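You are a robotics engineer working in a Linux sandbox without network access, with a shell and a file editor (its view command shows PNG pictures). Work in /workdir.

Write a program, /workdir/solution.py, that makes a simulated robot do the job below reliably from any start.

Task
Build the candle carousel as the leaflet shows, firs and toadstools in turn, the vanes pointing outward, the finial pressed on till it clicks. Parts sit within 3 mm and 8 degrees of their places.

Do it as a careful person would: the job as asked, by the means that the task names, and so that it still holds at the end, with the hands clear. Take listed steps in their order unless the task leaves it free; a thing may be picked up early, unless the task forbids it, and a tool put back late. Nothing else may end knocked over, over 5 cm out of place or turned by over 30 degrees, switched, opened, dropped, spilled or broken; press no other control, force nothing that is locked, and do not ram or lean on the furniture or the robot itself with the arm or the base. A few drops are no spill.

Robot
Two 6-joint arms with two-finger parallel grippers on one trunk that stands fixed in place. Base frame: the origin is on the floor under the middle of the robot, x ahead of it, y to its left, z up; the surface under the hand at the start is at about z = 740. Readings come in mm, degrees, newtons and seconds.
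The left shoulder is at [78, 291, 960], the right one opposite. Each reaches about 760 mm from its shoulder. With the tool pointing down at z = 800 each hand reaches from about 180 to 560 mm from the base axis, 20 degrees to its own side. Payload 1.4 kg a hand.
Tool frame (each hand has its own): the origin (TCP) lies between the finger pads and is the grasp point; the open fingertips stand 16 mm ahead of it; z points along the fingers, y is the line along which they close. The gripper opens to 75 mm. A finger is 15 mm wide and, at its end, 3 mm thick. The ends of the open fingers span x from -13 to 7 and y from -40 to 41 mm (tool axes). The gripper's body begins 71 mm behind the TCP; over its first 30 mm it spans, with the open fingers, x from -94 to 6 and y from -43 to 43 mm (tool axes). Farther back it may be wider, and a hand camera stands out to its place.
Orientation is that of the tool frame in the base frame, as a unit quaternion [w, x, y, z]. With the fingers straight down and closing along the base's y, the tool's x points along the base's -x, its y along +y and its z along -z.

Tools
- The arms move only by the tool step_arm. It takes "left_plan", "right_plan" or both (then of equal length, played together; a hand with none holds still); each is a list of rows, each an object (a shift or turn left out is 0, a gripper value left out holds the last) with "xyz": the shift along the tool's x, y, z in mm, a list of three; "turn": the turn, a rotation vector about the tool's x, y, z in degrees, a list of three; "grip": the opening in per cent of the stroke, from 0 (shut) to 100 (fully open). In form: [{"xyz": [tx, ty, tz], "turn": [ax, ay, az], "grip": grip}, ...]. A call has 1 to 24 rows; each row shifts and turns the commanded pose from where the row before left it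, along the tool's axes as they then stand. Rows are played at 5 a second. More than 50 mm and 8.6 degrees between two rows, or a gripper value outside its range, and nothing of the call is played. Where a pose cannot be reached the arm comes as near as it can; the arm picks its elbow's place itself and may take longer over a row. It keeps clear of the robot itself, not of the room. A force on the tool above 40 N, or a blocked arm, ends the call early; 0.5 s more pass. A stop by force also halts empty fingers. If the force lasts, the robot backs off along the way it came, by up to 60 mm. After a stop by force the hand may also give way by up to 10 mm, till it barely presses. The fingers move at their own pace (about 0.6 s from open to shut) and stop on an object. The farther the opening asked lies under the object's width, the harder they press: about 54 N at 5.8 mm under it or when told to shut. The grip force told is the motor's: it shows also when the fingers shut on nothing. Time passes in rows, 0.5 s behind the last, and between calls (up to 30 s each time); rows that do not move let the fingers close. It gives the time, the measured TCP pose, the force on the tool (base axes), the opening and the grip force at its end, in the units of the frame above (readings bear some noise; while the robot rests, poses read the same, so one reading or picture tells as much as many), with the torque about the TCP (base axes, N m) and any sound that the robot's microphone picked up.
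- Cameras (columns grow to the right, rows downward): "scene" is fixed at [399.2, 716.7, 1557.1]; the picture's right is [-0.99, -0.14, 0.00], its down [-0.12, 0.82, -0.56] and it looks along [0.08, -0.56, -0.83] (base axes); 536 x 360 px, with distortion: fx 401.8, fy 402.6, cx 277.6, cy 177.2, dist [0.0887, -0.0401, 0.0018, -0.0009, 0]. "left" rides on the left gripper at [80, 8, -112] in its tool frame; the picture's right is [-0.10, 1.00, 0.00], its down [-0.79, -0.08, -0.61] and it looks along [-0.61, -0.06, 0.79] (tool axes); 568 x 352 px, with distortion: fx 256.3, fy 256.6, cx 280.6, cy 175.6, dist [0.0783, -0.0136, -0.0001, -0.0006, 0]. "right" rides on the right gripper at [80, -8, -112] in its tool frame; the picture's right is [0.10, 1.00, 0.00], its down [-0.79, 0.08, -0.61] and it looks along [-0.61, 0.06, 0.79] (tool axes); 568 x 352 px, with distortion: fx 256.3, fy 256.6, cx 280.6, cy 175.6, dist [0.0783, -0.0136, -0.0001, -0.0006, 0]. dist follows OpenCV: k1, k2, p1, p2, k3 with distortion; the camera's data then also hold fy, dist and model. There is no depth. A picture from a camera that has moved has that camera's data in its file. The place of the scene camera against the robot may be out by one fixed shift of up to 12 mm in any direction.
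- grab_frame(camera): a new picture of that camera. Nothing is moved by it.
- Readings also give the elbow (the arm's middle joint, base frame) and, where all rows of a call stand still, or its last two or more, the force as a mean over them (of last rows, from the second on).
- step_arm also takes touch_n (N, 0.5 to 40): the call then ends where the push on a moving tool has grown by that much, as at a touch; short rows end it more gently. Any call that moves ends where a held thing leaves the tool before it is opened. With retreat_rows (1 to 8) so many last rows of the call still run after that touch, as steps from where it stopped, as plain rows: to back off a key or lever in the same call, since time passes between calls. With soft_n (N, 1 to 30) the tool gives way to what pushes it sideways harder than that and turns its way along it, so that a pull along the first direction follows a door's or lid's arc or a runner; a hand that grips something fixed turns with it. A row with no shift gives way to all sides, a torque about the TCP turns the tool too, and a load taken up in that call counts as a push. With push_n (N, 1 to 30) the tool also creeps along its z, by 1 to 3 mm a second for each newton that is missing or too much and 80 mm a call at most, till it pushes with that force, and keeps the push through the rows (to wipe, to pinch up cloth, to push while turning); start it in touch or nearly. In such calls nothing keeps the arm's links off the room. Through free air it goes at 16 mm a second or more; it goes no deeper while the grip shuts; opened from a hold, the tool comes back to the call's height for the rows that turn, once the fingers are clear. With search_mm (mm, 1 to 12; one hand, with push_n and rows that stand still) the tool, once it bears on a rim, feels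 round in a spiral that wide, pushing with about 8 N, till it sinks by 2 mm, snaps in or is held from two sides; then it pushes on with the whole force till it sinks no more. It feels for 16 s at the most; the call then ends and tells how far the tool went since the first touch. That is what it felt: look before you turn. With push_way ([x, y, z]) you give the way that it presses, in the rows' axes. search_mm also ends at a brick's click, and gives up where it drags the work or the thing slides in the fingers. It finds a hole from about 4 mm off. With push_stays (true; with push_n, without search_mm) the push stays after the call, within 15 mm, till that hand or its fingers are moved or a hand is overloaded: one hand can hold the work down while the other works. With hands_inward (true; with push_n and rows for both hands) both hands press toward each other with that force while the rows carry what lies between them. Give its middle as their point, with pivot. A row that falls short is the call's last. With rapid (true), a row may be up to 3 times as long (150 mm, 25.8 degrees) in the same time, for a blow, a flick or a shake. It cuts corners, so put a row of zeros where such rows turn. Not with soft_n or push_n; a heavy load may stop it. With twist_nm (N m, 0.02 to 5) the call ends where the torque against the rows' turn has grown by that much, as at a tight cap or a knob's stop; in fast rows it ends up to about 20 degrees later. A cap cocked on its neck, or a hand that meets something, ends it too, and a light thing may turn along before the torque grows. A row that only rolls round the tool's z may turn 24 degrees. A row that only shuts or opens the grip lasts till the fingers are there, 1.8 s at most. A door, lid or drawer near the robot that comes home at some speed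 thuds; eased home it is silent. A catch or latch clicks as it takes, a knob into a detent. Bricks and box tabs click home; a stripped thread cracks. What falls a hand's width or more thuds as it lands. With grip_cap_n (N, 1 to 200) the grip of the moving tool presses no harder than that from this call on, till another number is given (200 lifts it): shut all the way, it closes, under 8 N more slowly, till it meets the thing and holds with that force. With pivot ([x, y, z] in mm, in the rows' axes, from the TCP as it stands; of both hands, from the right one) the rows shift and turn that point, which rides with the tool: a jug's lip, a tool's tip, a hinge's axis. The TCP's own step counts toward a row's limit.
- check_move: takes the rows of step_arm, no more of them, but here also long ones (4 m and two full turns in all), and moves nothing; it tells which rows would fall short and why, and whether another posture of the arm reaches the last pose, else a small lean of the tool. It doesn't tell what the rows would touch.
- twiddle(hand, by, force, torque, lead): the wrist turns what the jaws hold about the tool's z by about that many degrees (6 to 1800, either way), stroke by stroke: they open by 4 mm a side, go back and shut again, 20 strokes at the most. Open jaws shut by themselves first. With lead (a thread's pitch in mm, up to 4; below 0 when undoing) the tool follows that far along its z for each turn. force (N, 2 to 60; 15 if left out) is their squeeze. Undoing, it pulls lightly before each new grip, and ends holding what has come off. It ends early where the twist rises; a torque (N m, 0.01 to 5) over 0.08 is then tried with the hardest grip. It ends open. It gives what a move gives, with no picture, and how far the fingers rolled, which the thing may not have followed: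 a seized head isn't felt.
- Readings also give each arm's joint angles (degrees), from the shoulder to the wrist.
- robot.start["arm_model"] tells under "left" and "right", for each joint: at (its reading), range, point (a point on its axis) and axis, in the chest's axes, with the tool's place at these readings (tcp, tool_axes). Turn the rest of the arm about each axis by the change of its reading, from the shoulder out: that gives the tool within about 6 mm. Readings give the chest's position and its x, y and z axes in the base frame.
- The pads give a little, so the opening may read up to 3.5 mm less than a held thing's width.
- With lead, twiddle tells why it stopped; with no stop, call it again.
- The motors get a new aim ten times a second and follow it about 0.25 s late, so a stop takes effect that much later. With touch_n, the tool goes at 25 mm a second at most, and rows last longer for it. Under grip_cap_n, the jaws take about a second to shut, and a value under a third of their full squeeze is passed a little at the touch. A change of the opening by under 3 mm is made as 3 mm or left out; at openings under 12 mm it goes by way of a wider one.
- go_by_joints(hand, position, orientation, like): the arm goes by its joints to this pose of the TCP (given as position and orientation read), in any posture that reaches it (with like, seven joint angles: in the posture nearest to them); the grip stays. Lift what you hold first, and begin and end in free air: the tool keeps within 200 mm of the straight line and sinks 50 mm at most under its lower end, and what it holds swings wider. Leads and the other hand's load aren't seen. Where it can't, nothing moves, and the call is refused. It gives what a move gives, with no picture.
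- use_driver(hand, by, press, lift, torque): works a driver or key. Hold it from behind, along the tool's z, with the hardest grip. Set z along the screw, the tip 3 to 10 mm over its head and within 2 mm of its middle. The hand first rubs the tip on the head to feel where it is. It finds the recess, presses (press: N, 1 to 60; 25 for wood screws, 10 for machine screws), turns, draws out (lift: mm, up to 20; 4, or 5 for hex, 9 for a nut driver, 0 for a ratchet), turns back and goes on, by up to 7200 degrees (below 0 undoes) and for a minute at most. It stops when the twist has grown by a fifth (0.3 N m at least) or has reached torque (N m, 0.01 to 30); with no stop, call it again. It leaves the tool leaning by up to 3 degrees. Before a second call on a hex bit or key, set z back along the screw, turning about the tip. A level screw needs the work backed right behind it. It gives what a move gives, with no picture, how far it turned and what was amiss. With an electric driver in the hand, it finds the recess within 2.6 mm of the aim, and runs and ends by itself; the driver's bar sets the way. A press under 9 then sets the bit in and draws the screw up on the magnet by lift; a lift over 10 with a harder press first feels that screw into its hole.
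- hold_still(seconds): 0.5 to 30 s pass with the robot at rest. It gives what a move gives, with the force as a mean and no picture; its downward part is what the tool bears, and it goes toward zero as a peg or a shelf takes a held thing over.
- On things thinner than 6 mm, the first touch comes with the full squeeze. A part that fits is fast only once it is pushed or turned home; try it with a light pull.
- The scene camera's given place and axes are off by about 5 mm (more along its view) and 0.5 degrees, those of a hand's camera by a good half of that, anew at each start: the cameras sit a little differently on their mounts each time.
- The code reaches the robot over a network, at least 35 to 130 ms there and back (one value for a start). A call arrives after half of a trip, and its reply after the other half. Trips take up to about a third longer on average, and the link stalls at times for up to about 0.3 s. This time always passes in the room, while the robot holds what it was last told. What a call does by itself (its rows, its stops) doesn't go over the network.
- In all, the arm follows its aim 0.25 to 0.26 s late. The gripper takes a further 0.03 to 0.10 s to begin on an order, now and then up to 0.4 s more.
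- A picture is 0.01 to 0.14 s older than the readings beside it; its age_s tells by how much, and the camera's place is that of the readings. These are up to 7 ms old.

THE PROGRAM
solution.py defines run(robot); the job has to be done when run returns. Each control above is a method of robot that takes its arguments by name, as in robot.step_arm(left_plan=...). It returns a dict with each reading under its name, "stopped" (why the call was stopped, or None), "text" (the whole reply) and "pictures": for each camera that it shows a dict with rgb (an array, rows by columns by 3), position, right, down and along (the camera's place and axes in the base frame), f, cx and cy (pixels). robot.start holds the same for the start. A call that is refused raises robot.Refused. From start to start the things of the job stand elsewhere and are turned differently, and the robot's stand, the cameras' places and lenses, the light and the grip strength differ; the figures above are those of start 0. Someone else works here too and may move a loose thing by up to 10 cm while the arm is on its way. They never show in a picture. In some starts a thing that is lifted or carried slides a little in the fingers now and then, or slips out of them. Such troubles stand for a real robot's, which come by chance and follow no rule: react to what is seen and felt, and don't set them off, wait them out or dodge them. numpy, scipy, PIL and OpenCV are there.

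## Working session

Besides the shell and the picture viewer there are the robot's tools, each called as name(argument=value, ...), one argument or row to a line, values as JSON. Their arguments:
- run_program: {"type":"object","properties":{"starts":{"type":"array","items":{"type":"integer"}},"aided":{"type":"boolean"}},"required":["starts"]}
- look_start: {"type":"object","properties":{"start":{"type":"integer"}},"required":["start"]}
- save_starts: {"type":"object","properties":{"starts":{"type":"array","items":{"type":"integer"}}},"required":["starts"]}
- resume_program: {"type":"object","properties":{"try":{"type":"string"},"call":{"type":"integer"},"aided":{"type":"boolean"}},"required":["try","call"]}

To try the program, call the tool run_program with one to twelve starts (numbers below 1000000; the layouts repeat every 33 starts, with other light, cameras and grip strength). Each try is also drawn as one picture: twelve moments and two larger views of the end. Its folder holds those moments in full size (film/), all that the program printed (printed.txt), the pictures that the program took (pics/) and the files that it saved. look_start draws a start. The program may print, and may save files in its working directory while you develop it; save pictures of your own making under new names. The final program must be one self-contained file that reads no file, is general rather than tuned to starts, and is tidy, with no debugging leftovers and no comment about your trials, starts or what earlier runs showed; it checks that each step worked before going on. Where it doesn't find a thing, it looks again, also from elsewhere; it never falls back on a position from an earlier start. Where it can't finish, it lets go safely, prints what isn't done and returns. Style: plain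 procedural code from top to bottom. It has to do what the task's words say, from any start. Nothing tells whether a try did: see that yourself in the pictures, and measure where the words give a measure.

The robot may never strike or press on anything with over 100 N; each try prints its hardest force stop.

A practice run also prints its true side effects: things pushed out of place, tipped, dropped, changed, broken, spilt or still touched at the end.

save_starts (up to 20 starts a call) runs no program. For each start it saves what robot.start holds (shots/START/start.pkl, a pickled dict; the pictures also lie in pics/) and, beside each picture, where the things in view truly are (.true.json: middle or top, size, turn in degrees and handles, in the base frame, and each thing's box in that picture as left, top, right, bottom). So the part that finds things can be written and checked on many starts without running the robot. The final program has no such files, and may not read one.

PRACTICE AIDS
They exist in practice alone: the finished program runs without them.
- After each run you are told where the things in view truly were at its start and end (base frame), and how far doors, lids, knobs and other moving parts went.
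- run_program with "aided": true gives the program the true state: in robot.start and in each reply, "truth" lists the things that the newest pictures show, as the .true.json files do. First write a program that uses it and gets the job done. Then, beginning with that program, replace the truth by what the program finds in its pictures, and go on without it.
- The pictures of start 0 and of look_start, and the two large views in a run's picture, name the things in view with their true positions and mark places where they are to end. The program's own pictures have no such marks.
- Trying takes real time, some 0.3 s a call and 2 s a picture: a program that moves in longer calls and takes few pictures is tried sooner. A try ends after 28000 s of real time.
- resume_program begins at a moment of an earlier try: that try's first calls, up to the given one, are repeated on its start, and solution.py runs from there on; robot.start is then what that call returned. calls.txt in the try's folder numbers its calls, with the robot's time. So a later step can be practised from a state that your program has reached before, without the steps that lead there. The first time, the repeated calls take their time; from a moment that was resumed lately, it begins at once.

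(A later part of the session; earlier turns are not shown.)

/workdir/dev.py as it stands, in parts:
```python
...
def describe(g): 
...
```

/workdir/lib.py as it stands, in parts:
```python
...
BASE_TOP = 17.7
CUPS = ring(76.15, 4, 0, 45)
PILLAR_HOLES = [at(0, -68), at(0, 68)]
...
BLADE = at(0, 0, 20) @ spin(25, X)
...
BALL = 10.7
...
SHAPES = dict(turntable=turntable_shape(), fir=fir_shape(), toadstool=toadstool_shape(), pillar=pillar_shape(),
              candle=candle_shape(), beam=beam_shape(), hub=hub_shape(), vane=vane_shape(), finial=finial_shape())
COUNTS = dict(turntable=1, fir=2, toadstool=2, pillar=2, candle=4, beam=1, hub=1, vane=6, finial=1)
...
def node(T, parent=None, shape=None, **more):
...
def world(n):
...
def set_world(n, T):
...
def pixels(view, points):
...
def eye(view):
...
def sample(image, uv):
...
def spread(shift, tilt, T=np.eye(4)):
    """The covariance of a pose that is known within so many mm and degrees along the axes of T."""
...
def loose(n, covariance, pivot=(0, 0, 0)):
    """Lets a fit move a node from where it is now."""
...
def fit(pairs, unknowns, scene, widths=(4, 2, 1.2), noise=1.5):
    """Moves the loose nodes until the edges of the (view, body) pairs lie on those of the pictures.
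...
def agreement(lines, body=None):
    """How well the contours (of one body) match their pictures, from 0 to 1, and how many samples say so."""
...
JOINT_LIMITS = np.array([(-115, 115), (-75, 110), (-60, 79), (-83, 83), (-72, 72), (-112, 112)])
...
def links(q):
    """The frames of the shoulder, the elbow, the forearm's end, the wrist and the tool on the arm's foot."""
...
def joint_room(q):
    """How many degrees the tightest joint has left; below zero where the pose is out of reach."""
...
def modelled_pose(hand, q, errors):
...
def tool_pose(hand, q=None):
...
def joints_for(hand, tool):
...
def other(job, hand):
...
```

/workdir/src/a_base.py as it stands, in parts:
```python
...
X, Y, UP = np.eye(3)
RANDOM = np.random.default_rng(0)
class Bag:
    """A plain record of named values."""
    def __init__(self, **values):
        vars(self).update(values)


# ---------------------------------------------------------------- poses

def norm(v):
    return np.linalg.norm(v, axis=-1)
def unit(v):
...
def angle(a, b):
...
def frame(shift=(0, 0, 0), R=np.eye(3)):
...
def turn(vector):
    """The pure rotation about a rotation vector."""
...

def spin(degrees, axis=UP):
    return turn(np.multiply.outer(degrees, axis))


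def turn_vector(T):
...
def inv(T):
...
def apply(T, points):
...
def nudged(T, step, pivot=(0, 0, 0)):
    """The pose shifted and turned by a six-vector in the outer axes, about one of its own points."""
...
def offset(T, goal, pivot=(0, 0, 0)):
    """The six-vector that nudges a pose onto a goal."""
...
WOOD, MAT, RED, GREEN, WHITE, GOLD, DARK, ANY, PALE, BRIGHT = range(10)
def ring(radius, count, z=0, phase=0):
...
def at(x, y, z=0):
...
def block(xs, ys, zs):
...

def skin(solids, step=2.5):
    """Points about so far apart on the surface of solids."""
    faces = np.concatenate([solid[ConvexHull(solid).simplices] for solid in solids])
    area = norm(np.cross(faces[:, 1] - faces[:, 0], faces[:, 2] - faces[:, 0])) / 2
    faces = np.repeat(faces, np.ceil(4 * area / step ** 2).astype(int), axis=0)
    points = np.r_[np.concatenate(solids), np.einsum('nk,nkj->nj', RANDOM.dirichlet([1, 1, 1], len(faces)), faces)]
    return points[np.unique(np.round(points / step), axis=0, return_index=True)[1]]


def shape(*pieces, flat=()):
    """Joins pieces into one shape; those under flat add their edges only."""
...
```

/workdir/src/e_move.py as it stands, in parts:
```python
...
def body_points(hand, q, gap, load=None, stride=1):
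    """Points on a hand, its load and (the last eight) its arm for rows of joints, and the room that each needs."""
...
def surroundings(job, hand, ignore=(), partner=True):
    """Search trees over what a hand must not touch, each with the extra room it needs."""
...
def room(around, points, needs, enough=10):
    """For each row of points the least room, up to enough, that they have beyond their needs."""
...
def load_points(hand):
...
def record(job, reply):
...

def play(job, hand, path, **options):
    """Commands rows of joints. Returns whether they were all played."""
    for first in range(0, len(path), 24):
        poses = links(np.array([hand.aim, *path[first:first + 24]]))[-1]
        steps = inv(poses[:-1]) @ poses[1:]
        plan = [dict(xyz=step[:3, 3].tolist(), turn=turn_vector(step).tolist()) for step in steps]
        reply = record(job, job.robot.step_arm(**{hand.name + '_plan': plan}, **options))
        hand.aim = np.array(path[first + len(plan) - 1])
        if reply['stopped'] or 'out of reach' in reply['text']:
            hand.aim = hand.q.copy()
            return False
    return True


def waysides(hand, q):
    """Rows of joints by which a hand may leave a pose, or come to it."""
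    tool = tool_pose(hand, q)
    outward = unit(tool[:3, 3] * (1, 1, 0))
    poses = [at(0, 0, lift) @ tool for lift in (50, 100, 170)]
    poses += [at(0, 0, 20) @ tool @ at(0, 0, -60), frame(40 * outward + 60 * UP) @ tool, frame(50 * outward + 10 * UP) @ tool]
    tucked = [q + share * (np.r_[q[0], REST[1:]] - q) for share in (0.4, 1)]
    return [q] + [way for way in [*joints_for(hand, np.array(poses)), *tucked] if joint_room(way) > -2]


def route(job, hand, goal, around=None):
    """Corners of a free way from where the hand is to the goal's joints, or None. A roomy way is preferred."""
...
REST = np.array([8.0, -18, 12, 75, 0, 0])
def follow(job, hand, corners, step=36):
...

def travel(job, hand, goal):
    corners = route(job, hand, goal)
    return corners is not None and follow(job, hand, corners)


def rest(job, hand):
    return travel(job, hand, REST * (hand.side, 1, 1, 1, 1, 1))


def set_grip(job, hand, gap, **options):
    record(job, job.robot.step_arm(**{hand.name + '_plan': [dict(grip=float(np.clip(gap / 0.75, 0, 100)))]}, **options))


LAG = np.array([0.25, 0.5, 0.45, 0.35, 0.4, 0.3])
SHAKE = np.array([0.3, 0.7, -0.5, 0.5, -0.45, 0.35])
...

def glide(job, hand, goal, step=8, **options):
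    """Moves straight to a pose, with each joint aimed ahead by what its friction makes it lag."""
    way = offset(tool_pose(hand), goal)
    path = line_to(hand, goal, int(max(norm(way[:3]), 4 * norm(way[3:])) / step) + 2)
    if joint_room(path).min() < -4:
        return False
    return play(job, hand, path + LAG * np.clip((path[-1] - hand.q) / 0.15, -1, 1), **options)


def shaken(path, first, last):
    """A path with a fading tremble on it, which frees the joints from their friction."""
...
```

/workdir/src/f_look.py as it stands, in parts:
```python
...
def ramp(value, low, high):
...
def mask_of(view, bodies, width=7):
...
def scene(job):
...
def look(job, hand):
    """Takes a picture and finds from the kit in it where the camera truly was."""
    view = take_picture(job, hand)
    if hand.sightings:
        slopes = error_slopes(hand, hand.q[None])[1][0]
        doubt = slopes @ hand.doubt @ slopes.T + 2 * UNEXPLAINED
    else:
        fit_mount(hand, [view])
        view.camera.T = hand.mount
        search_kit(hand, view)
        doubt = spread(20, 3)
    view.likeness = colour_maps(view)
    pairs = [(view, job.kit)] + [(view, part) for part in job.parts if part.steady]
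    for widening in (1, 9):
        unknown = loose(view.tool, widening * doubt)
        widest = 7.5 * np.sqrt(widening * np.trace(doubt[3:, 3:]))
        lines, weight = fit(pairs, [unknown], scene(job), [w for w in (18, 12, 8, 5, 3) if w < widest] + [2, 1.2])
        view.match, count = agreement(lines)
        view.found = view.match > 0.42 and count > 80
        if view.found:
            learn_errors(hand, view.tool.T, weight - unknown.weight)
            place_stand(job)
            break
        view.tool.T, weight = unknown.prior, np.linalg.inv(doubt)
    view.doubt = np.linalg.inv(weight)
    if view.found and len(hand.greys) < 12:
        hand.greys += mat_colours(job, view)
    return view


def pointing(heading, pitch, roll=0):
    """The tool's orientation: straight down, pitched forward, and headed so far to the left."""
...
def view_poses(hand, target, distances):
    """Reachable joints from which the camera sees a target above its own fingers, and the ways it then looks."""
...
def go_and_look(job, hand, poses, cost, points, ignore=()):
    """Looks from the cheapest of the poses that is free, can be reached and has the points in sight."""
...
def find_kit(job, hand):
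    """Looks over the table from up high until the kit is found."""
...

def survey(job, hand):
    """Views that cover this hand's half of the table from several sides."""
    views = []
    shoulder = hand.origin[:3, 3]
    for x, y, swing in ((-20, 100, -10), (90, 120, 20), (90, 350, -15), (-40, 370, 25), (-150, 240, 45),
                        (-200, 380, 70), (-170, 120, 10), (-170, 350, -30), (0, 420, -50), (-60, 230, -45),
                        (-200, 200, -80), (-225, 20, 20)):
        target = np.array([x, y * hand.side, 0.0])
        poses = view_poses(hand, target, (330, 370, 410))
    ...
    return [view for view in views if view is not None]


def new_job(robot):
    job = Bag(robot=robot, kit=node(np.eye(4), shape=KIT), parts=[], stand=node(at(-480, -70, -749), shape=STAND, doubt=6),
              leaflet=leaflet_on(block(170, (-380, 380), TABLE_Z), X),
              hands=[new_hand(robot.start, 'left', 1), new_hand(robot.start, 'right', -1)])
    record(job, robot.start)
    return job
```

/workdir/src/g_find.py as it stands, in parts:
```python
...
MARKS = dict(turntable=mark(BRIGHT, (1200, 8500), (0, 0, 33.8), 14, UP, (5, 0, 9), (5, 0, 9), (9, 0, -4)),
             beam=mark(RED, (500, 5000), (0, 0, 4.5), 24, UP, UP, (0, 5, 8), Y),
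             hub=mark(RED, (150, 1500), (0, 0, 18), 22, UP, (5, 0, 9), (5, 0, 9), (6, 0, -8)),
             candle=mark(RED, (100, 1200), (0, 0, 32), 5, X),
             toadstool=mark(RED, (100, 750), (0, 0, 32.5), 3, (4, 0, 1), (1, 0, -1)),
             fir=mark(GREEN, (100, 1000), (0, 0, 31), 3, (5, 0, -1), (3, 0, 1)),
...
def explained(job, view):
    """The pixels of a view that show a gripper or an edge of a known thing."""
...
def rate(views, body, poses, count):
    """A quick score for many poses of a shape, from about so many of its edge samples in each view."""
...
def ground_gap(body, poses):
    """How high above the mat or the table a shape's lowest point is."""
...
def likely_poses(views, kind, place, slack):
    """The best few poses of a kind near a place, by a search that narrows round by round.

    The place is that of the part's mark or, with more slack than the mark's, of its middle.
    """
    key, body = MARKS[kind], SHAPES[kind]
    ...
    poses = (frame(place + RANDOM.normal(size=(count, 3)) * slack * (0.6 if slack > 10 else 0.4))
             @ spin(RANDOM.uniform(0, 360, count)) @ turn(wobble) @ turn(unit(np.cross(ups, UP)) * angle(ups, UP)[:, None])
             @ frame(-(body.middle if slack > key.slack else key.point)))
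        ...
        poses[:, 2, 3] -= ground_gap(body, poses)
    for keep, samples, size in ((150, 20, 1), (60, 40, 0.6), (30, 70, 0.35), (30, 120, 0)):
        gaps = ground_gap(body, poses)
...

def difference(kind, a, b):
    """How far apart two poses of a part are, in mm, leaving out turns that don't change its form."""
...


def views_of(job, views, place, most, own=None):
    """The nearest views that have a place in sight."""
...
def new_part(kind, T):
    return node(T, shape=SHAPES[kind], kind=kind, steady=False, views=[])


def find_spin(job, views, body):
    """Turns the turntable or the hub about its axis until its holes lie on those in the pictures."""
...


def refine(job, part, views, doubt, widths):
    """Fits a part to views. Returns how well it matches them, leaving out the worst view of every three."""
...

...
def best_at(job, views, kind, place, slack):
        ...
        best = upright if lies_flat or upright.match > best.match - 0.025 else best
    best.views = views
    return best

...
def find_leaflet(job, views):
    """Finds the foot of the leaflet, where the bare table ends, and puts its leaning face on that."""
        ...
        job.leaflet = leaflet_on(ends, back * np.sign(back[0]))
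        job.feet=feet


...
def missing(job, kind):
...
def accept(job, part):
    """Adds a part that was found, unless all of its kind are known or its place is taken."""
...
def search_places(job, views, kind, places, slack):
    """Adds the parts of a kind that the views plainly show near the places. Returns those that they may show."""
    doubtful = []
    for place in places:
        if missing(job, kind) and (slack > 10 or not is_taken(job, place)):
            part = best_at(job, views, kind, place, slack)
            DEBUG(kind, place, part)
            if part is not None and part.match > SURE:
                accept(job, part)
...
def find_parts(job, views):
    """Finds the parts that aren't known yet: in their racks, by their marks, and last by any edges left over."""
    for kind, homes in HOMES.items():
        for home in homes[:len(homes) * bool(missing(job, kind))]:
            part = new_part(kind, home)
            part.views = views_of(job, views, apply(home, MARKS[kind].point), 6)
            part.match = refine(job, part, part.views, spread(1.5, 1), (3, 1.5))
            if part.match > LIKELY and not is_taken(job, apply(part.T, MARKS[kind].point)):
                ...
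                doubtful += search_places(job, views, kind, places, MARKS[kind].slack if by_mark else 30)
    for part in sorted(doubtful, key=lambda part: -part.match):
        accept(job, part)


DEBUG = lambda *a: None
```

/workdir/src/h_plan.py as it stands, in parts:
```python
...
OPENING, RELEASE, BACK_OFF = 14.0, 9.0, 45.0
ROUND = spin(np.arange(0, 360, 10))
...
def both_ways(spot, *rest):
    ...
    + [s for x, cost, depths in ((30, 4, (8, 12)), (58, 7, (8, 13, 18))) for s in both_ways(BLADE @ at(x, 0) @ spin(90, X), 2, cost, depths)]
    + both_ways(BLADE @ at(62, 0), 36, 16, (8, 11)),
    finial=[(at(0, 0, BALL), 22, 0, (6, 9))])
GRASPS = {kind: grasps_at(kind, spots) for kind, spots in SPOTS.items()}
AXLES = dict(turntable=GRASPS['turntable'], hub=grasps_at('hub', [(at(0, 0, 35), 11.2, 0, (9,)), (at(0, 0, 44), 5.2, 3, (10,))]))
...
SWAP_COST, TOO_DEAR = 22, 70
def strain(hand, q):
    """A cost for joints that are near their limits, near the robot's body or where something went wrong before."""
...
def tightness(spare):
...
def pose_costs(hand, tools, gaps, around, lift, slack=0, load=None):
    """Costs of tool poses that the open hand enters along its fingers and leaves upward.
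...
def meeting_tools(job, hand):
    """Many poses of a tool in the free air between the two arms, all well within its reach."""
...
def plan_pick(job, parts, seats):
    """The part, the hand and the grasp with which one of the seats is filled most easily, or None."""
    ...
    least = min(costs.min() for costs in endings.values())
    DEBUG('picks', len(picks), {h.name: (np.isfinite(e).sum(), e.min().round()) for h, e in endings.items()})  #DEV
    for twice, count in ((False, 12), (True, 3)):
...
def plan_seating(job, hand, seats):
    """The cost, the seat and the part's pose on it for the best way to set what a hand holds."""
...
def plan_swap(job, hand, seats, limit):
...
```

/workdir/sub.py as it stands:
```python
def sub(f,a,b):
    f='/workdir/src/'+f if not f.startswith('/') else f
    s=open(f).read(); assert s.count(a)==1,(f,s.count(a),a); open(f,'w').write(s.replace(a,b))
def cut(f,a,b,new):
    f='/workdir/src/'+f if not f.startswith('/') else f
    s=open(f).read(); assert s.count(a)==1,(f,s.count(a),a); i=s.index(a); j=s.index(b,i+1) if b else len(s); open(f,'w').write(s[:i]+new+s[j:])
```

View /workdir/v/a.png

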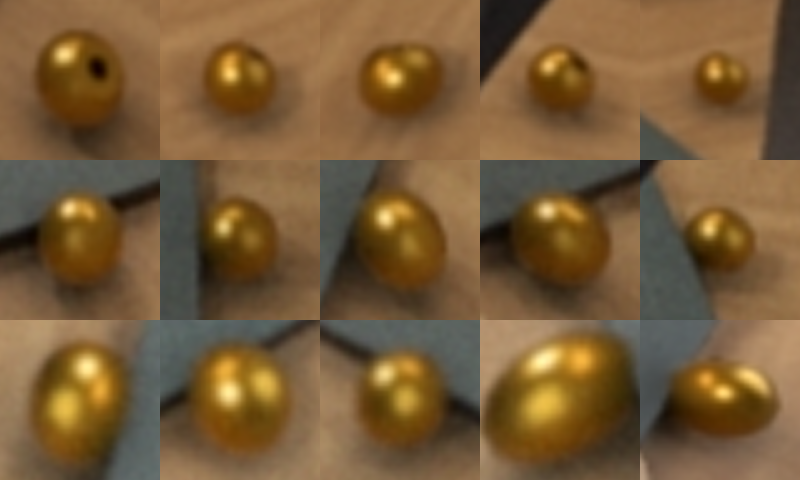

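```bash
cd /workdir && cp -r src old/src_$(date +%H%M) && cat > e1.py <<'E'
from sub import *
# ---- base
sub('a_base.py','''        vars(self).update(values)
''','''        vars(self).update(values)


class Setback(Exception):
    """A step that didn't work. The job goes on from the state that it left."""
''')
sub('a_base.py','''def spin(degrees''','''def tilt(a, b):
    """The least rotation that takes one direction to another."""
    return turn(unit(np.cross(a, b)) * angle(a, b)[..., None])


def spin(degrees''')
sub('a_base.py','''def skin(solids''','''def skin(solids''')
# ---- move
cut('e_move.py','def play(','def waysides','''def forget(job, part):
    """Drops a part, and what it carries, from the known ones, and notes where to look for it."""
    for rider in riders(job, part):
        forget(job, rider)
    job.parts.remove(part)
    job.last_seen = apply(world(part), part.shape.middle)
    for hand in job.hands:
        hand.held = None if hand.held is part else hand.held


def riders(job, wheel):
    return [part for part in job.parts if part.parent is wheel]


def regain(job, hand):
    """Gives the arm a known aim again, just above where it stands, after a call that ended early."""
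    aim = joints_for(hand, at(0, 0, 3) @ tool_pose(hand))
    hand.aim = np.clip(aim if joint_room(aim) > -4 else hand.q, *(JOINT_LIMITS + (1, -1)).T)
    pose = hand.foot @ links(hand.aim)[-1]
    try:
        record(job, job.robot.go_by_joints(hand=hand.name, position=pose[:3, 3].tolist(),
                                           orientation=np.roll(Rotation.from_matrix(pose[:3, :3]).as_quat(), 1).tolist()))
    except job.robot.Refused:
        hand.aim = hand.q.copy()


def play(job, hand, path):
    """Commands rows of joints. Returns whether they were all played."""
    for first in range(0, len(path), 24):
        poses = links(np.array([hand.aim, *path[first:first + 24]]))[-1]
        steps = inv(poses[:-1]) @ poses[1:]
        plan = [dict(xyz=step[:3, 3].tolist(), turn=turn_vector(step).tolist()) for step in steps]
        reply = record(job, job.robot.step_arm(**{hand.name + '_plan': plan}))
        hand.aim = np.array(path[first + len(plan) - 1])
        job.clicked |= 'click' in reply['text']
        if reply['stopped'] or 'out of reach' in reply['text']:
            DEBUG('STOP', hand.name, reply['stopped'], odd(reply))  #DEV
            regain(job, hand)
            return False
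    return True


''')
cut('e_move.py','def travel(','def set_grip','''def travel(job, hand, goal):
    """Goes to the goal's joints by a free way."""
    corners = route(job, hand, goal) if joint_room(goal) > -4 else None
    if corners is None or not follow(job, hand, corners):
        hand.shunned.append(np.nan_to_num(goal))
        raise Setback(f'the {hand.name} hand did not get to its goal')


def rest(job, hand):
    if norm(hand.aim - REST * (hand.side, 1, 1, 1, 1, 1)) > 1:
        travel(job, hand, REST * (hand.side, 1, 1, 1, 1, 1))


''')
sub('e_move.py','''def set_grip(job, hand, gap, **options):
    record(job, job.robot.step_arm(**{hand.name + '_plan': [dict(grip=float(np.clip(gap / 0.75, 0, 100)))]}, **options))''',
'''def set_grip(job, hand, gap):
    record(job, job.robot.step_arm(**{hand.name + '_plan': [dict(grip=float(np.clip(gap / 0.75, 0, 100)))]}))''')
sub('e_move.py','def glide(job, hand, goal, step=8, **options):','def glide(job, hand, goal, step=8):')
sub('e_move.py','-1, 1), **options)','-1, 1))')
open('src/e_move.py','a').write('''

def run_up(hand, goal, way, tremble):
    """Rows of joints that tremble a way off a pose and then come to it briskly, which ends alike each time."""
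    line = joints_for(hand, frame(np.outer(np.linspace(1, 0, 4 if norm(way) < 15 else 7), way)) @ goal)
    if joint_room(line).min() < -4:
        raise Setback(f'the {hand.name} hand cannot reach its goal')
    lead = LAG * np.clip((line[-1] - line[0]) / 0.15, -1, 1)
    return np.r_[line[:1], shaken(np.tile(line[0], (23 - len(line), 1)), tremble, 1), line[:1], line[1:] + lead]


def sink(job, hand, depth, rows, tremble=0):
    """Lowers the hand's aim, so that it pushes on where it can't follow."""
    path = hand.aim + np.linspace(0, 1, rows + 1)[1:, None] * (joints_for(hand, at(0, 0, -depth) @ tool_pose(hand)) - hand.q)
    ending = shaken(np.tile(path[-1], (8, 1)), tremble, 0) if tremble else path[:0]
    if joint_room(path[-1]) < -9 or not play(job, hand, np.r_[shaken(path, tremble, tremble), ending]):
        raise Setback(f'the {hand.name} hand was stopped on its way down')
''')
# ---- look
sub('f_look.py',"parts=[], stand","parts=[], last_seen=None, clicked=False,\n              stand")
cut('f_look.py','def survey(','def new_job','''def look_at(job, hand, target, swing, distances):
    """A slanting view of a place on the table, from so many degrees round from the hand's shoulder, or None."""
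    poses = view_poses(hand, target, distances)
    wanted = apply(spin(swing * hand.side), unit((target - hand.origin[:3, 3]) * (1, 1, 0))) * 0.6 - 0.8 * UP
    cost = angle(poses.ways, wanted) + 0.15 * poses.distance + 30 * poses.across + 99 * (poses.tools[:, 2, 3] < 200)
    return go_and_look(job, hand, poses, cost, target + ring(30, 6, 35))


SURVEY = np.array([(-20, 100, -10), (90, 120, 20), (90, 350, -15), (-40, 370, 25), (-150, 240, 45), (-200, 380, 70),
                   (-170, 120, 10), (-170, 350, -30), (0, 420, -50), (-60, 230, -45), (-200, 200, -80), (-225, 20, 20)])


def survey(job, hand, scatter):
    """Views that cover this hand's half of the table from several sides."""
    views = [look_at(job, hand, np.array([x, y * hand.side, 0]), swing, (330, 370, 410))
             for x, y, swing in SURVEY + scatter * RANDOM.normal(size=SURVEY.shape)]
    rest(job, hand)
    return [view for view in views if view is not None and view.found]


''')
sub('f_look.py','''        if view.found:
            return view
    return None
''','''        if view.found:
            return [view]
    raise Setback(f'the {hand.name} camera does not find the kit')
''')
# ---- find
sub('g_find.py',"@ turn(unit(np.cross(ups, UP)) * angle(ups, UP)[:, None])","@ tilt(ups, UP)")
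cut('g_find.py','    for keep, samples, size in','def difference','''    return narrowed(views, kind, poses, slack, grounded=True)


def narrowed(views, kind, poses, slack, grounded):
    """The best few distinct ones of many poses of a kind, by a search that narrows round by round."""
    key, body = MARKS[kind], SHAPES[kind]
    for keep, samples, size in ((150, 20, 1), (60, 40, 0.6), (30, 70, 0.35), (30, 120, 0)):
        gaps = ground_gap(body, poses)
        poses, gaps = poses[gaps > -6], gaps[gaps > -6]
        if not len(poses):
            return []
        scores = rate(views, body, poses, samples) - 0.04 * grounded * ramp(abs(gaps), 2, 8)
        poses = poses[np.argsort(-scores)[:keep]]
        if size:
            steps = RANDOM.normal(size=(9, len(poses), 6)) * size * np.repeat([1 + slack / 8, 6 * (kind != 'finial')], 3)
            poses = np.r_[poses, nudged(poses, steps, key.point).reshape(-1, 4, 4)]
    distinct = []
    for pose in poses:
        if all(difference(kind, pose, known) > 7 for known in distinct):
            distinct.append(pose)
    return distinct[:3]


''')
sub('g_find.py','''"""The best few poses of a kind near a place, by a search that narrows round by round.

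    The place is that of the part's mark or, with more slack than the mark's, of its middle.
    """''','''"""The best few poses of a kind with its mark near a place or, with more slack than the mark's, its middle."""''')
sub('g_find.py',"steady=False, views=[])","steady=False, seat=None, hole_seen=False)")
cut('g_find.py','def find_spin','def refine','')
sub('g_find.py',"    best.views = views\n","")
sub('g_find.py','''            part.views = views_of(job, views, apply(home, MARKS[kind].point), 6)
            part.match = refine(job, part, part.views, spread(1.5, 1), (3, 1.5))''','''            near = views_of(job, views, apply(home, MARKS[kind].point), 6)
            part.match = refine(job, part, near, spread(1.5, 1), (3, 1.5))''')
sub('g_find.py','''    doubtful = []
    for view in views:
        view.covered = explained(job, view)
    find_leaflet(job, views)
''','''    doubtful = []
''')
sub('g_find.py','''    for part in sorted(doubtful, key=lambda part: -part.match):
        accept(job, part)


DEBUG = lambda *a: None
''','''    return sorted(doubtful, key=lambda part: -part.match)


def search(job):
    """Looks for the parts that aren't known: round the place where one was lost, or else all over the table."""
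    if job.last_seen is not None:
        place, job.last_seen = job.last_seen * (1, 1, 0), None
        hand = job.hands[int(place[1] < job.stand.T[1, 3])]
        rest(job, other(job, hand))
        views = [look_at(job, hand, place, swing, (300, 340, 380)) for swing in (-70, -25, 25, 70)]
        views = [view for view in views if view is not None and view.found]
        if len(views) > 1:
            find_parts(job, views)
        return
    views = []
    for hand in job.hands:
        if other(job, hand).sightings:
            rest(job, other(job, hand))
        views += [] if hand.sightings else find_kit(job, hand)
        views += survey(job, hand, 25 * bool(job.surveys))
    for view in views:
        view.covered = explained(job, view)
    if not job.surveys:
        find_leaflet(job, views)
    job.surveys += 1
    for part in find_parts(job, views):
        accept(job, part)
    DEBUG('survey', len(views), [k for k in COUNTS if missing(job, k)], [(p.kind, round(p.match, 2)) for p in job.parts if p.match < .58])  #DEV
''')
sub('g_find.py','''    """Finds the parts that aren't known yet: in their racks, by their marks, and last by any edges left over."""''',
'''    """Finds the parts that aren't known yet: in their racks, by their marks, and last by any edges left over.

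    Returns the finds that it is less sure of, the best first.
    """''')
sub('g_find.py',"            DEBUG(kind, place, part)\n","            FOUND(kind, place, part)  #DEV\n")
sub('g_find.py',"        job.feet=feet\n","        job.feet = feet  #DEV\n")
sub('f_look.py',"clicked=False,","surveys=0, clicked=False,")
sub('f_look.py',"    record(job, robot.start)\n","    record(job, robot.start)\n")
# ---- plan
sub('h_plan.py',"    + both_ways(BLADE @ at(62, 0), 36, 16, (8, 11)),","    + both_ways(BLADE @ at(62, 0), 36, 16, (8, 11))\n    + [(at(0, 0, 5) @ spin(a), 5.5, 12, (10,)) for a in (0, 90, 180, 270)],")
sub('h_plan.py',"    DEBUG('picks',","    FOUND('picks',")
E
python3 e1.py
cat > src/i_track.py <<'E'


# ---------------------------------------------------------------- following the parts with the cameras
# Each kind has seats on the kit or on a carrier. The depth is how far a part goes down from its first touch.

def seats_on(carrier, poses, depth):
    return Bag(carrier=carrier, poses=poses, depth=depth)


FIGURE_SEATS = seats_on('turntable', frame(ring(33, 4, 26.3)), 7.5)
SEATS = dict(turntable=seats_on(None, [at(0, 0, 7.8)], 21.8), fir=FIGURE_SEATS, toadstool=FIGURE_SEATS,
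             pillar=seats_on(None, [T @ at(0, 0, 4.7) for T in PILLAR_HOLES], 13),
             candle=seats_on(None, frame(CUPS + BASE_TOP * UP), 12),
             beam=seats_on(None, [at(0, 0, 112.4) @ spin(90)], 45.4),
             hub=seats_on(None, [at(0, 0, 137.8)], 20),
             vane=seats_on('hub', spin(np.arange(0, 360, 60)) @ at(28, 0, 10.6), 13.4),
             finial=seats_on('hub', [at(0, 0, 39)], 9))
GUIDES = dict(fir=['turntable'], toadstool=['turntable'], beam=['turntable', 'pillar'], hub=['turntable'],
              vane=['hub'], finial=['hub'])
WHEELS = dict(turntable=90, hub=60)
SEEN = 0.42


def seated(job, *kinds):
    return [part for part in job.parts if part.kind in kinds and part.seat is not None]


def lying(job, *kinds):
    return [part for part in job.parts if part.kind in kinds and part.seat is None and part.parent is None]


def free_seats(job, kind):
    """The empty seats for a kind. Firs and toadstools take theirs in turn."""
    row = SEATS[kind]
    taken = {part.seat.number: part.kind for part in seated(job, *SEATS) if SEATS[part.kind] is row}
    carrier = seated(job, row.carrier)[0] if row.carrier else None
    return [node(T, carrier, depth=row.depth, number=k) for k, T in enumerate(row.poses) if k not in taken
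            and (row is not FIGURE_SEATS or all((j - k) % 2 == (name != kind) for j, name in taken.items()))]


def swaying(part):
    """Lets a fit move a seated part as far as it has play on its seat."""
    if part.kind in WHEELS:
        return loose(part, spread(1, (2, 2, 8)))
    unknown = loose(part, spread(0.5, (2, 2, 4)), SEATS[part.kind].depth * UP * (part.kind != 'beam'))
    unknown.prior = part.seat.T
    return unknown


def with_riders(job, parts):
    return [*parts, *[rider for part in parts for rider in riders(job, part)]]


def fit_together(job, views, parts, unknowns=(), widths=(4, 2, 1.2)):
    """Fits the cameras, the seated parts and the parts that the unknowns free to the views. Returns the contours."""
    bodies = [*parts, *[unknown.node for unknown in unknowns]]
    lines = fit([(view, body) for view in views for body in bodies],
                [*[loose(view.tool, view.doubt) for view in views], *map(swaying, parts), *unknowns], scene(job), widths)[0]
    for view in views:
        if view.tool is view.hand.tool:
            view.hand.fix = inv(modelled_pose(view.hand, view.hand.q, view.hand.errors)) @ view.tool.T
    return lines


def find_spin(job, views, wheel):
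    """Turns the turntable or the hub until its holes, and the parts on it, lie on those in the views."""
    start, carried = wheel.T, [rider for rider in riders(job, wheel) if rider.kind != 'finial']
    turns = np.arange(-WHEELS[wheel.kind] / 2, WHEELS[wheel.kind] / 2, 3)
    if carried:
        for view in views:
            view.covered = mask_of(view, view.blockers + [hand.held for hand in job.hands if hand.held])
        turns = np.arange(-180, 180, 1.5)
        scores = sum(rate(views, part.shape, start @ spin(turns) @ part.T, 60) for part in carried)
        peaks = scores == np.max([np.roll(scores, k) for k in range(-8, 9)], 0)
        turns = np.r_[0, turns[peaks][np.argsort(-scores[peaks])[:3]]]
    scores = []
    for degrees in turns:
        wheel.T = start @ spin(degrees)
        free = [loose(wheel, spread(0.5, (1, 1, 2)))] if carried else []
        lines = fit([(view, body) for view in views for body in (wheel, *carried)], free, scene(job), (2,))[0]
        scores.append(sum((line.match - 0.3)[(line.left == DARK) | (line.body is not wheel)].sum() for line in lines))
    best = np.argmax(scores - 0.01 * abs(turns))
    DEBUG('spin', wheel.kind, turns[best], np.sort(scores)[-4:].round(), round(np.median(scores)))  #DEV
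    wheel.T = start @ spin(turns[best] * (max(scores) > 2))


def follow_wheels(job, views, parts):
    for wheel in parts:
        if wheel.kind in WHEELS:
            find_spin(job, views, wheel)


def in_hand(part, shift, degrees):
    return loose(part, spread(shift, degrees), apply(inv(part.T), (0, 0, 0)))


def seems_empty(hand):
    return hand.width > 8 and hand.gap < 2


def find_held(job, hand, views):
    """Looks for a held part round where it should be, as it may have slid. Returns how well it then matches."""
    part, poses = hand.held, [hand.held.T]
    for view in views:
        view.covered = mask_of(view, view.blockers)
    steps = RANDOM.normal(size=(4000, 6)) * np.multiply((7, 1, 7, 5, 14, 5), (1, 1, 1, *[part.kind != 'finial'] * 3))
    poses += [inv(world(hand.tool)) @ pose for pose in
              narrowed(views, part.kind, world(hand.tool) @ frame(steps[:, :3]) @ turn(steps[:, 3:]) @ part.T, 4, False)]
    results = []
    for part.T in poses:
        lines = fit([(view, part) for view in views], [in_hand(part, 3, 5)], scene(job), (4, 2, 1.2))[0]
        results.append((agreement(lines)[0], part.T))
    match, part.T = max(results, key=lambda result: result[0])
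    DEBUG('find_held', [round(r[0], 2) for r in results], offset(poses[0], part.T, apply(inv(poses[0]), (0, 0, 0))))  #DEV
    return match


def check_hold(job, hand, views, guides=(), doubt=(1.5, 3)):
    """Fits the held part, and the seated ones that it goes on, to the views. Gives it up if it isn't there."""
    part, before = hand.held, hand.held.T
    lines = fit_together(job, views, with_riders(job, guides), [in_hand(part, *doubt)])
    match, count = agreement(lines, part)
    DEBUG('hold', part.kind, [round(agreement([l for l in lines if l.view is v], part)[0], 2) for v in views], count, hand.gap, offset(before, part.T, apply(inv(before), (0, 0, 0))), quiet=doubt[0] < 1 and match > .6)  #DEV
    if match < 0.58 and count > 20:
        part.T = before
        match = find_held(job, hand, views)
    if seems_empty(hand) or (match < SEEN and count > 20 and hand.gap < 4):
        PICTURE('lost', views, apply(world(hand.tool), (0, 0, 0)), [part])  #DEV
        forget(job, part)
        raise Setback(f'the {part.kind} is not in the {hand.name} hand')
    return match


def both_views(job):
    return [look(job, hand) for hand in job.hands]


def watch(job, hand, target, points):
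    """Brings a hand's camera to where it sees a target from the side, across the other camera's line of sight."""
    holder = other(job, hand)
    poses = view_poses(hand, target, (190, 230, 280, 340))
    cost = (60 * abs(poses.ways @ unit(target - apply(tool_pose(holder), holder.mount[:3, 3])))
            + 0.2 * poses.distance + 20 * poses.across + 0.5 * abs(angle(poses.ways, -UP) - 60))
    return go_and_look(job, hand, poses, cost + strain(hand, poses.q), points, [holder.held])


def notice_moves(job, view):
    """Forgets the loose parts that aren't where a view should plainly show them."""
    for part in lying(job, *SHAPES):
        if norm(apply(part.T, part.shape.middle) - eye(view)) < 380:
            trial = new_part(part.kind, part.T)
            others = [body for body in scene(job) if body is not part]
            match, count = agreement(fit([(view, trial)], [loose(trial, spread(1.5, 2))], [*others, trial], (3, 1.5))[0])
            if count > 30 and match < 0.45:  #DEV
                DEBUG('weak', part.kind, round(match, 2), count)  #DEV
            if count > 30 and match < 0.25:
                PICTURE('moved', [view], apply(part.T, part.shape.middle), [part])  #DEV
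                forget(job, part)


def see_hole(view, finial):
    """Turns the finial's pose to the hole that a view shows, if it shows one."""
    centre, ways = apply(world(finial), BALL * UP), unit(RANDOM.normal(size=(6000, 3)))
    ways = ways[angle(ways, eye(view) - centre) < 60]
    poses = frame(centre) @ tilt(-world(finial)[:3, 2], ways) @ frame(R=world(finial)[:3, :3]) @ at(0, 0, -BALL)
    uv = pixels(view, apply(poses, np.r_[ring(1.2, 6), ring(5.5, 12, 1)]))
    red = sample(view.image, uv)[..., 0] + 8
    clear = sample(np.float32(mask_of(view, view.blockers, 1)), uv[:, :6]).max(1) == 0
    scores = clear * np.sort(red[:, 6:])[:, 1] / red[:, :6].max(1)
    DEBUG('hole', scores.max().round(2), angle(ways[scores.argmax()], -world(finial)[:3, 2]).round(), angle(ways[scores.argmax()], eye(view) - centre).round())  #DEV
    if scores.max() > 1.5:
        set_world(finial, poses[scores.argmax()])
        finial.hole_seen = True


def find_hole(job, hand):
    """Shows the finial to the other camera from several sides until its hole is seen."""
    finial, viewer = hand.held, other(job, hand)
    sides = [-finial.T[:3, 2], *unit([(0, 0, 1), (1, 0, 0.3), (-1, 0, 0.3), (0, 1, 0.8), (0, -1, 0.8)])]
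    toward = unit((-0.2, viewer.side, 0.5))
    for k, side in enumerate(sides):
        views = [look(job, hand)]
        see_hole(views[0], finial)
        if not finial.hole_seen and not (k and angle(side, sides[0]) < 30):
            q = joints_for(hand, hand.meetings)
            rest(job, viewer)
            travel(job, hand, q[np.argmin(angle(hand.meetings[:, :3, :3] @ side, toward) + 2 * strain(hand, q))])
            centre, way = apply(world(finial), BALL * UP), world(hand.tool)[:3, :3] @ side
            poses = view_poses(viewer, centre, (170, 200, 240))
            cost = angle(poses.ways, -way) + 0.2 * poses.distance + 20 * poses.across
            view = go_and_look(job, viewer, poses, cost, centre + ring(4, 4) + 12 * way, [finial])
            if view is not None:
                views = [look(job, hand), view]
                meet_views(job, hand, views)
                see_hole(view, finial)
                PICTURE('hole', views, centre, [finial], 20)  #DEV
        if finial.hole_seen:
            fit_together(job, views, [], [loose(finial, spread(0.5, 5), BALL * UP)], (2, 1.2))
            return


def meet_views(job, hand, views):
    """Fits a held part to views in the free air, where each arm's place is less well known to the other."""
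    for view in views:
        view.doubt = view.doubt + spread(2.5, 0.3) * (view.hand is not hand)
    fit_together(job, views, [], [in_hand(hand.held, 1, 2)], (12, 8, 5))
    check_hold(job, hand, views)
E
cat > src/j_steps.py <<'E'


# ---------------------------------------------------------------- taking, passing and setting the parts

def reach_for(job, hand, part, grasp, measure):
    """Brings the open fingers round a part from just before it, and again while they end too far off."""
    aim_off = np.zeros(6)
    for gain in (1, 0.8, 0.6, 0):
        goal = world(part) @ grasp
        path = run_up(hand, goal, -35 * goal[:3, 2], 3) + aim_off
        if not (follow(job, hand, path[:1], 12) and play(job, hand, path)):
            raise Setback(f'the {hand.name} hand was stopped on its way to the {part.kind}')
        measure()
        miss = apply(inv(world(part) @ grasp), tool_pose(hand)[:3, 3])
        DEBUG('reach', miss, quiet=True)  #DEV
        if (abs(miss) < (1.6, 2.2, 1.8)).all():
            break
        aim_off += gain * (joints_for(hand, goal) - hand.q)
    DEBUG('reached', part.kind, gain, miss)  #DEV
    if norm(miss) > 6:
        raise Setback(f'the {hand.name} hand does not get round the {part.kind}')


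def close_on(job, hand, part, grasp, width):
    """Shuts the fingers on a part, which then rides with the hand."""
    set_grip(job, hand, 0)
    pose = inv(tool_pose(hand)) @ world(part)
    part.T, part.parent = frame(-Y * apply(pose @ grasp, (0, 0, 0))) @ pose, hand.tool
    hand.held, hand.width = part, width


def open_and_leave(job, hand, width):
    """Opens the fingers a little and draws them back."""
    set_grip(job, hand, width + RELEASE)
    for distance in (BACK_OFF, 30, 18):
        if glide(job, hand, tool_pose(hand) @ at(0, 0, -distance), 5):
            return


def set_free(hand, parent=None):
    """Notes that the held part stays where it is now."""
    part, pose, hand.held = hand.held, world(hand.held), None
    part.parent = parent
    set_world(part, pose)


def take(job, pick):
    hand, part = pick.hand, pick.part

    def measure(doubt=0.5):
        view = look(job, hand)
        lines = fit_together(job, [view], [], [loose(part, spread(doubt, 2 * doubt), part.shape.middle)], (3, 1.5))
        return view, agreement(lines)

    rest(job, other(job, hand))
    set_grip(job, hand, pick.width + OPENING)
    travel(job, hand, joints_for(hand, world(part) @ pick.T @ at(0, 0, -BACK_OFF)))
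    before = part.T  #DEV
    view, (match, count) = measure(1.2)
    DEBUG('before', part.kind, round(match, 2), count, view.found, offset(before, part.T, part.shape.middle))  #DEV
    if match < SEEN and count > 15:
        PICTURE('gone', [view], apply(part.T, part.shape.middle), [part])  #DEV
        forget(job, part)
    notice_moves(job, view)
    if part not in job.parts:
        raise Setback(f'the {part.kind} is not where it was')
    reach_for(job, hand, part, pick.T, measure)
    close_on(job, hand, part, pick.T, pick.width)
    if not glide(job, hand, at(0, 0, 35) @ tool_pose(hand), 4):
        raise Setback(f'the {part.kind} does not come up')
    check_hold(job, hand, [look(job, hand)])


def hand_over(job, giver, swap):
    taker, part = other(job, giver), giver.held
    rest(job, taker)
    set_grip(job, taker, swap.width + OPENING)
    travel(job, giver, joints_for(giver, swap.tool))
    travel(job, taker, joints_for(taker, world(part) @ swap.T @ at(0, 0, -BACK_OFF)))
    meet_views(job, giver, both_views(job))
    reach_for(job, taker, part, swap.T, lambda: meet_views(job, giver, both_views(job)))
    PICTURE('swap', both_views(job), apply(world(part), part.shape.middle), [part], 70)  #DEV
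    set_grip(job, taker, 0)
    if abs(taker.gap + 1 - swap.width) > 4:
        open_and_leave(job, taker, swap.width + 4)
        raise Setback(f'the {taker.name} hand did not get the {part.kind}')
    close_on(job, taker, part, swap.T, swap.width)
    giver.held = None
    open_and_leave(job, giver, giver.width + 3)
    meet_views(job, taker, both_views(job))
    rest(job, giver)


def lay_down(job, hand):
    """Puts the held part on a free bit of the mat, as nearly at rest as the hand can."""
    part, around = hand.held, surroundings(job, hand)
    tools = frame(RANDOM.uniform((-190, -380, 0), (90, 380, 0), (3000, 3))) @ pointing(*RANDOM.uniform((-120, -15), (120, 40), (3000, 2)).T)
    tools[:, 2, 3] += 2 - ground_gap(part.shape, tools @ part.T)
    middles = apply(tools @ part.T, part.shape.middle)
    usable = around[0].tree.query(middles)[0] > min(part.shape.radius, 35) + 20
    costs = middles[:, 2] + np.where(usable, 0, np.inf)
    best = np.argsort(costs)[:150]
    for lift in (0, 6, 15):
        costs[best] = pose_costs(hand, at(0, 0, lift) @ tools[best, None], np.full(len(best), hand.width + RELEASE), around,
                                 40, 0, load_points(hand))[:, 0] + 4 * middles[best, 2]
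        if np.isfinite(costs[best]).any():
            tool = at(0, 0, lift) @ tools[best[costs[best].argmin()]]
            travel(job, hand, joints_for(hand, at(0, 0, 40) @ tool))
            look(job, hand)
            glide(job, hand, tool, 4)
            forget(job, part)
            open_and_leave(job, hand, hand.width + 3)
            return
    raise Setback(f'there is no room to lay the {part.kind} down')


def height_over(goal, part):
    return apply(inv(world(goal)), world(part)[:3, 3])[2]


def line_up(job, hand, goal, height, guides, tremble):
    """Brings the held part to a height right over its goal: it comes down again and again, aiming off by its last miss."""
    part = hand.held
    mouths = block((-68, 0, 68), 0, 0) if part.kind == 'beam' else np.zeros((1, 3))

    def wanted(rise):
        return world(node(at(0, 0, 0), goal)) @ inv(part.T) if rise is None else frame(rise * UP) @ world(goal) @ inv(part.T)

    path, log = run_up(hand, wanted(height + 3), 9 * UP, tremble), []
    for gain in (1, 0.8, 0.5, 0.4, 0.35, 0.3, 0.3):
        if not (follow(job, hand, path[:1], 12) if norm(path[0] - hand.aim) > 4 else True) or not play(job, hand, path):
            raise Setback(f'the {part.kind} was stopped over its place')
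        check_hold(job, hand, both_views(job), guides, (0.7, 1))
        miss = apply(world(part), mouths) - apply(world(goal), mouths) - height * UP
        log.append(miss[len(miss) // 2].round(1))  #DEV
        if norm(miss[:, :2]).max() < 0.7 and -1.5 < miss[:, 2].mean() < 2:
            break
        path += gain * np.nan_to_num(joints_for(hand, wanted(height)) - hand.q)
    DEBUG('line_up', *log)  #DEV


def enter(job, hand, goal, depth, guides, tremble=4.2):
    """Gets the held part's peg into its hole, or its hole onto its peg, which it meets so far above its goal."""
    part = hand.held
    for _ in range(4):
        line_up(job, hand, goal, depth + 2, guides, tremble)
        sink(job, hand, 7, 2)
        DEBUG('first', offset(world(goal), world(part))[:3] - depth * UP, hand.force)  #DEV
        if height_over(goal, part) > depth - 1.5:
            sink(job, hand, 1, 4, 2.5)
            DEBUG('wiggle', offset(world(goal), world(part))[:3] - depth * UP, hand.force)  #DEV
        if height_over(goal, part) < depth - 1.5:
            return
        glide(job, hand, at(0, 0, 8) @ tool_pose(hand))
    raise Setback(f'the {part.kind} does not go into its place')


def thread_beam(job, hand, pose, guides):
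    """Lowers the beam over the spindle's tip to just above the pillars. Returns its goal on their pins."""
    turntable, pillars = seated(job, 'turntable')[0], seated(job, 'pillar')
    enter(job, hand, node(frame(apply(turntable.T, 150 * UP) * (1, 1, 0)) @ pose), SEATS['beam'].depth, guides)
    goal = node(frame(np.mean([apply(pillar.T, 118 * UP) for pillar in pillars], 0) * (1, 1, 0)) @ pose)
    glide(job, hand, at(0, 0, 24) @ goal.T @ inv(hand.held.T), 4)
    return goal


def push_home(job, hand, goal, guides):
    """Pushes the held part down, trembling, until the pictures show it home and the finial has clicked."""
    part, job.clicked = hand.held, False
    for beyond in (8, 5, 5) if part.kind != 'finial' else (8, 6, 6, 6, 6, 6, 6):
        sink(job, hand, beyond + (beyond == 8) * height_over(goal, part), 8, 1.8)
        check_hold(job, hand, both_views(job), guides, (0.7, 1))
        DEBUG('pushed', offset(world(goal), world(part)), hand.force, job.clicked)  #DEV
        if job.clicked if part.kind == 'finial' else height_over(goal, part) < 1.3:
            return True
    return False


def is_home(part):
    """Whether a seated part is on its seat."""
    pose = inv(part.seat.T) @ part.T
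    turned = norm(turn_vector(pose)) if part.kind in ('vane', 'beam') else angle(pose[:3, 2], UP)
    return norm(apply(pose, SEATS[part.kind].depth * UP / 2) - SEATS[part.kind].depth * UP / 2) < 2.5 and turned < 7.5


def unseat(job, part):
    for rider in riders(job, part):
        forget(job, rider)
    part.T, part.parent, part.seat, part.steady = world(part), None, None, False


def examine(job, part, views):
    """Checks in the views that a part which was let go sits on its seat. If not, it counts as loose again."""
    guides = [part.parent] if part.parent else []
    follow_wheels(job, views, [part, *guides])
    others = [body for body in with_riders(job, guides) if body is not part]
    match, count = agreement(fit_together(job, views, others, [loose(part, spread(1.5, 3))], (5, 3, 2, 1.2)), part)
    DEBUG('left', part.kind, round(match, 2), count, offset(part.seat.T, part.T), [offset(np.eye(4), g.T) for g in guides])  #DEV
    PICTURE('left', views, apply(world(part), SEATS[part.kind].depth * UP), [part, *guides])  #DEV
    if match < SEEN and count > 15:
        forget(job, part)
        raise Setback(f'the {part.kind} is not on its seat')
    if not is_home(part):
        unseat(job, part)
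        raise Setback(f'the {part.kind} does not sit right')
    part.steady = part.kind in ('pillar', 'candle', 'beam')


def set_on(job, hand, seating):
    """Sets the held part on a seat, with the other hand's camera watching, and lets go of it."""
    part, seat, helper = hand.held, seating.seat, other(job, hand)
    guides = seated(job, *GUIDES.get(part.kind, []))
    set_world(seat, seating.T)
    rest(job, helper)
    travel(job, hand, joints_for(hand, at(0, 0, seat.depth + 22) @ seating.T @ inv(part.T)))
    mouth = apply(seating.T, (0, 0, 0)) + (seat.depth + 8) * UP
    view = watch(job, helper, mouth, mouth + np.r_[ring(5, 4, -5), ring(5, 4, 20)])
    if view is None:
        raise Setback(f'the {helper.name} camera cannot see the place of the {part.kind}')
    views = [look(job, hand), view]
    check_hold(job, hand, views)
    follow_wheels(job, views, guides)
    check_hold(job, hand, views, guides)
    PICTURE('over', views, mouth, [part, *guides])  #DEV
    again = plan_seating(job, hand, [seat], (hand,))
    if again.cost == np.inf or norm(offset(seating.T, world(seat))[:3]) > 12:
        raise Setback(f'the {part.kind} has slid, or its seat has turned away')
    goal, depth = seat, seat.depth
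    if part.kind == 'beam':
        goal, depth = thread_beam(job, hand, seating.T, guides), 12.1
    elif part.kind == 'hub':
        goal = node(frame(apply(guides[0].T, 150 * UP) * (1, 1, 0)) @ seating.T)
    try:
        enter(job, hand, goal, depth, guides, 3 if part.kind == 'beam' else 4.2)
        if not push_home(job, hand, goal, guides):
            raise Setback(f'the {part.kind} does not go home')
    except Setback:
        if hand.held:
            glide(job, hand, at(0, 0, seat.depth + 15 - height_over(goal, part)) @ tool_pose(hand), 4)
        raise
    play(job, hand, [hand.q])
    set_free(hand, seat.parent)
    part.seat = seat
    open_and_leave(job, hand, hand.width)
    examine(job, part, both_views(job))


def turn_wheel(job, wheel, degrees):
    """Turns the turntable or the hub by its axle."""
    grasps, strokes = AXLES[wheel.kind], []
    path = wheel.T @ spin(np.linspace(0, degrees, 5))
    for hand in job.hands:
        tools = path[:, None, None] @ ROUND @ grasps.T[:, None]
        q = joints_for(hand, tools)
        usable = (joint_room(q).min(0) > 3) & (abs(np.diff(q, axis=0)).max((0, 3)) < 40)
        tools[0][~usable] = np.nan
        costs = pose_costs(hand, tools[0], grasps.width + OPENING, surroundings(job, hand, [wheel], partner=False), 0)
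        fixed = surroundings(job, hand, with_riders(job, [wheel]), partner=False)
        for k, j in zip(*np.nonzero(np.isfinite(costs))):
            leaving = joints_for(hand, tools[-1, k, j] @ at(0, 0, -BACK_OFF))
            if joint_room(leaving) > 0:
                spare = room(fixed, *body_points(hand, np.r_[q[1:, k, j], [leaving]], grasps.width[k] + OPENING, None, 3))
                cost = costs[k, j] + grasps.cost[k] + tightness(spare.min()) + strain(hand, q[-1, k, j])
                strokes.append(Bag(cost=cost, hand=hand, T=ROUND[j] @ grasps.T[k], width=grasps.width[k]))
    stroke = min(strokes, key=lambda stroke: stroke.cost, default=None)
    if stroke is None or stroke.cost == np.inf:
        raise Setback(f'there is no way to turn the {wheel.kind}')
    hand, axle = stroke.hand, node(frame(wheel.T[:3, 3]) @ tilt(wheel.T[:3, 2], UP) @ frame(R=wheel.T[:3, :3]), kind=wheel.kind)
    DEBUG('turn', wheel.kind, degrees, hand.name, round(stroke.cost), stroke.T[:3, 3], angle(stroke.T[:3, 2], -UP))  #DEV
    rest(job, other(job, hand))
    set_grip(job, hand, stroke.width + OPENING)
    travel(job, hand, joints_for(hand, axle.T @ stroke.T @ at(0, 0, -BACK_OFF)))
    look(job, hand)
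    reach_for(job, hand, axle, stroke.T, lambda: look(job, hand))
    set_grip(job, hand, 0)
    grip = inv(axle.T) @ tool_pose(hand)
    rows = joints_for(hand, axle.T @ spin(np.linspace(0, degrees, int(abs(degrees) / 3) + 2)[1:]) @ grip)
    play(job, hand, shaken(rows, 1, 1) + hand.aim - hand.q)
    wheel.T = wheel.T @ spin(turn_vector(inv(axle.T) @ tool_pose(hand) @ inv(grip))[2])
    play(job, hand, [hand.q])
    open_and_leave(job, hand, stroke.width + 3)
    inspect_wheel(job, hand, wheel)


def inspect_wheel(job, hand, wheel):
    """Finds how a wheel stands, from above."""
    target = apply(wheel.T, MARKS[wheel.kind].point)
    poses = view_poses(hand, target, (220, 260, 300))
    cost = angle(poses.ways, -UP) + 0.2 * poses.distance + 20 * poses.across
    view = go_and_look(job, hand, poses, cost, target + ring(30, 6, 8), with_riders(job, [wheel]))
    if view is not None:
        find_spin(job, [view], wheel)
        fit_together(job, [view], with_riders(job, [wheel]))
        PICTURE('wheel', [view], target, with_riders(job, [wheel]), 90)  #DEV
E
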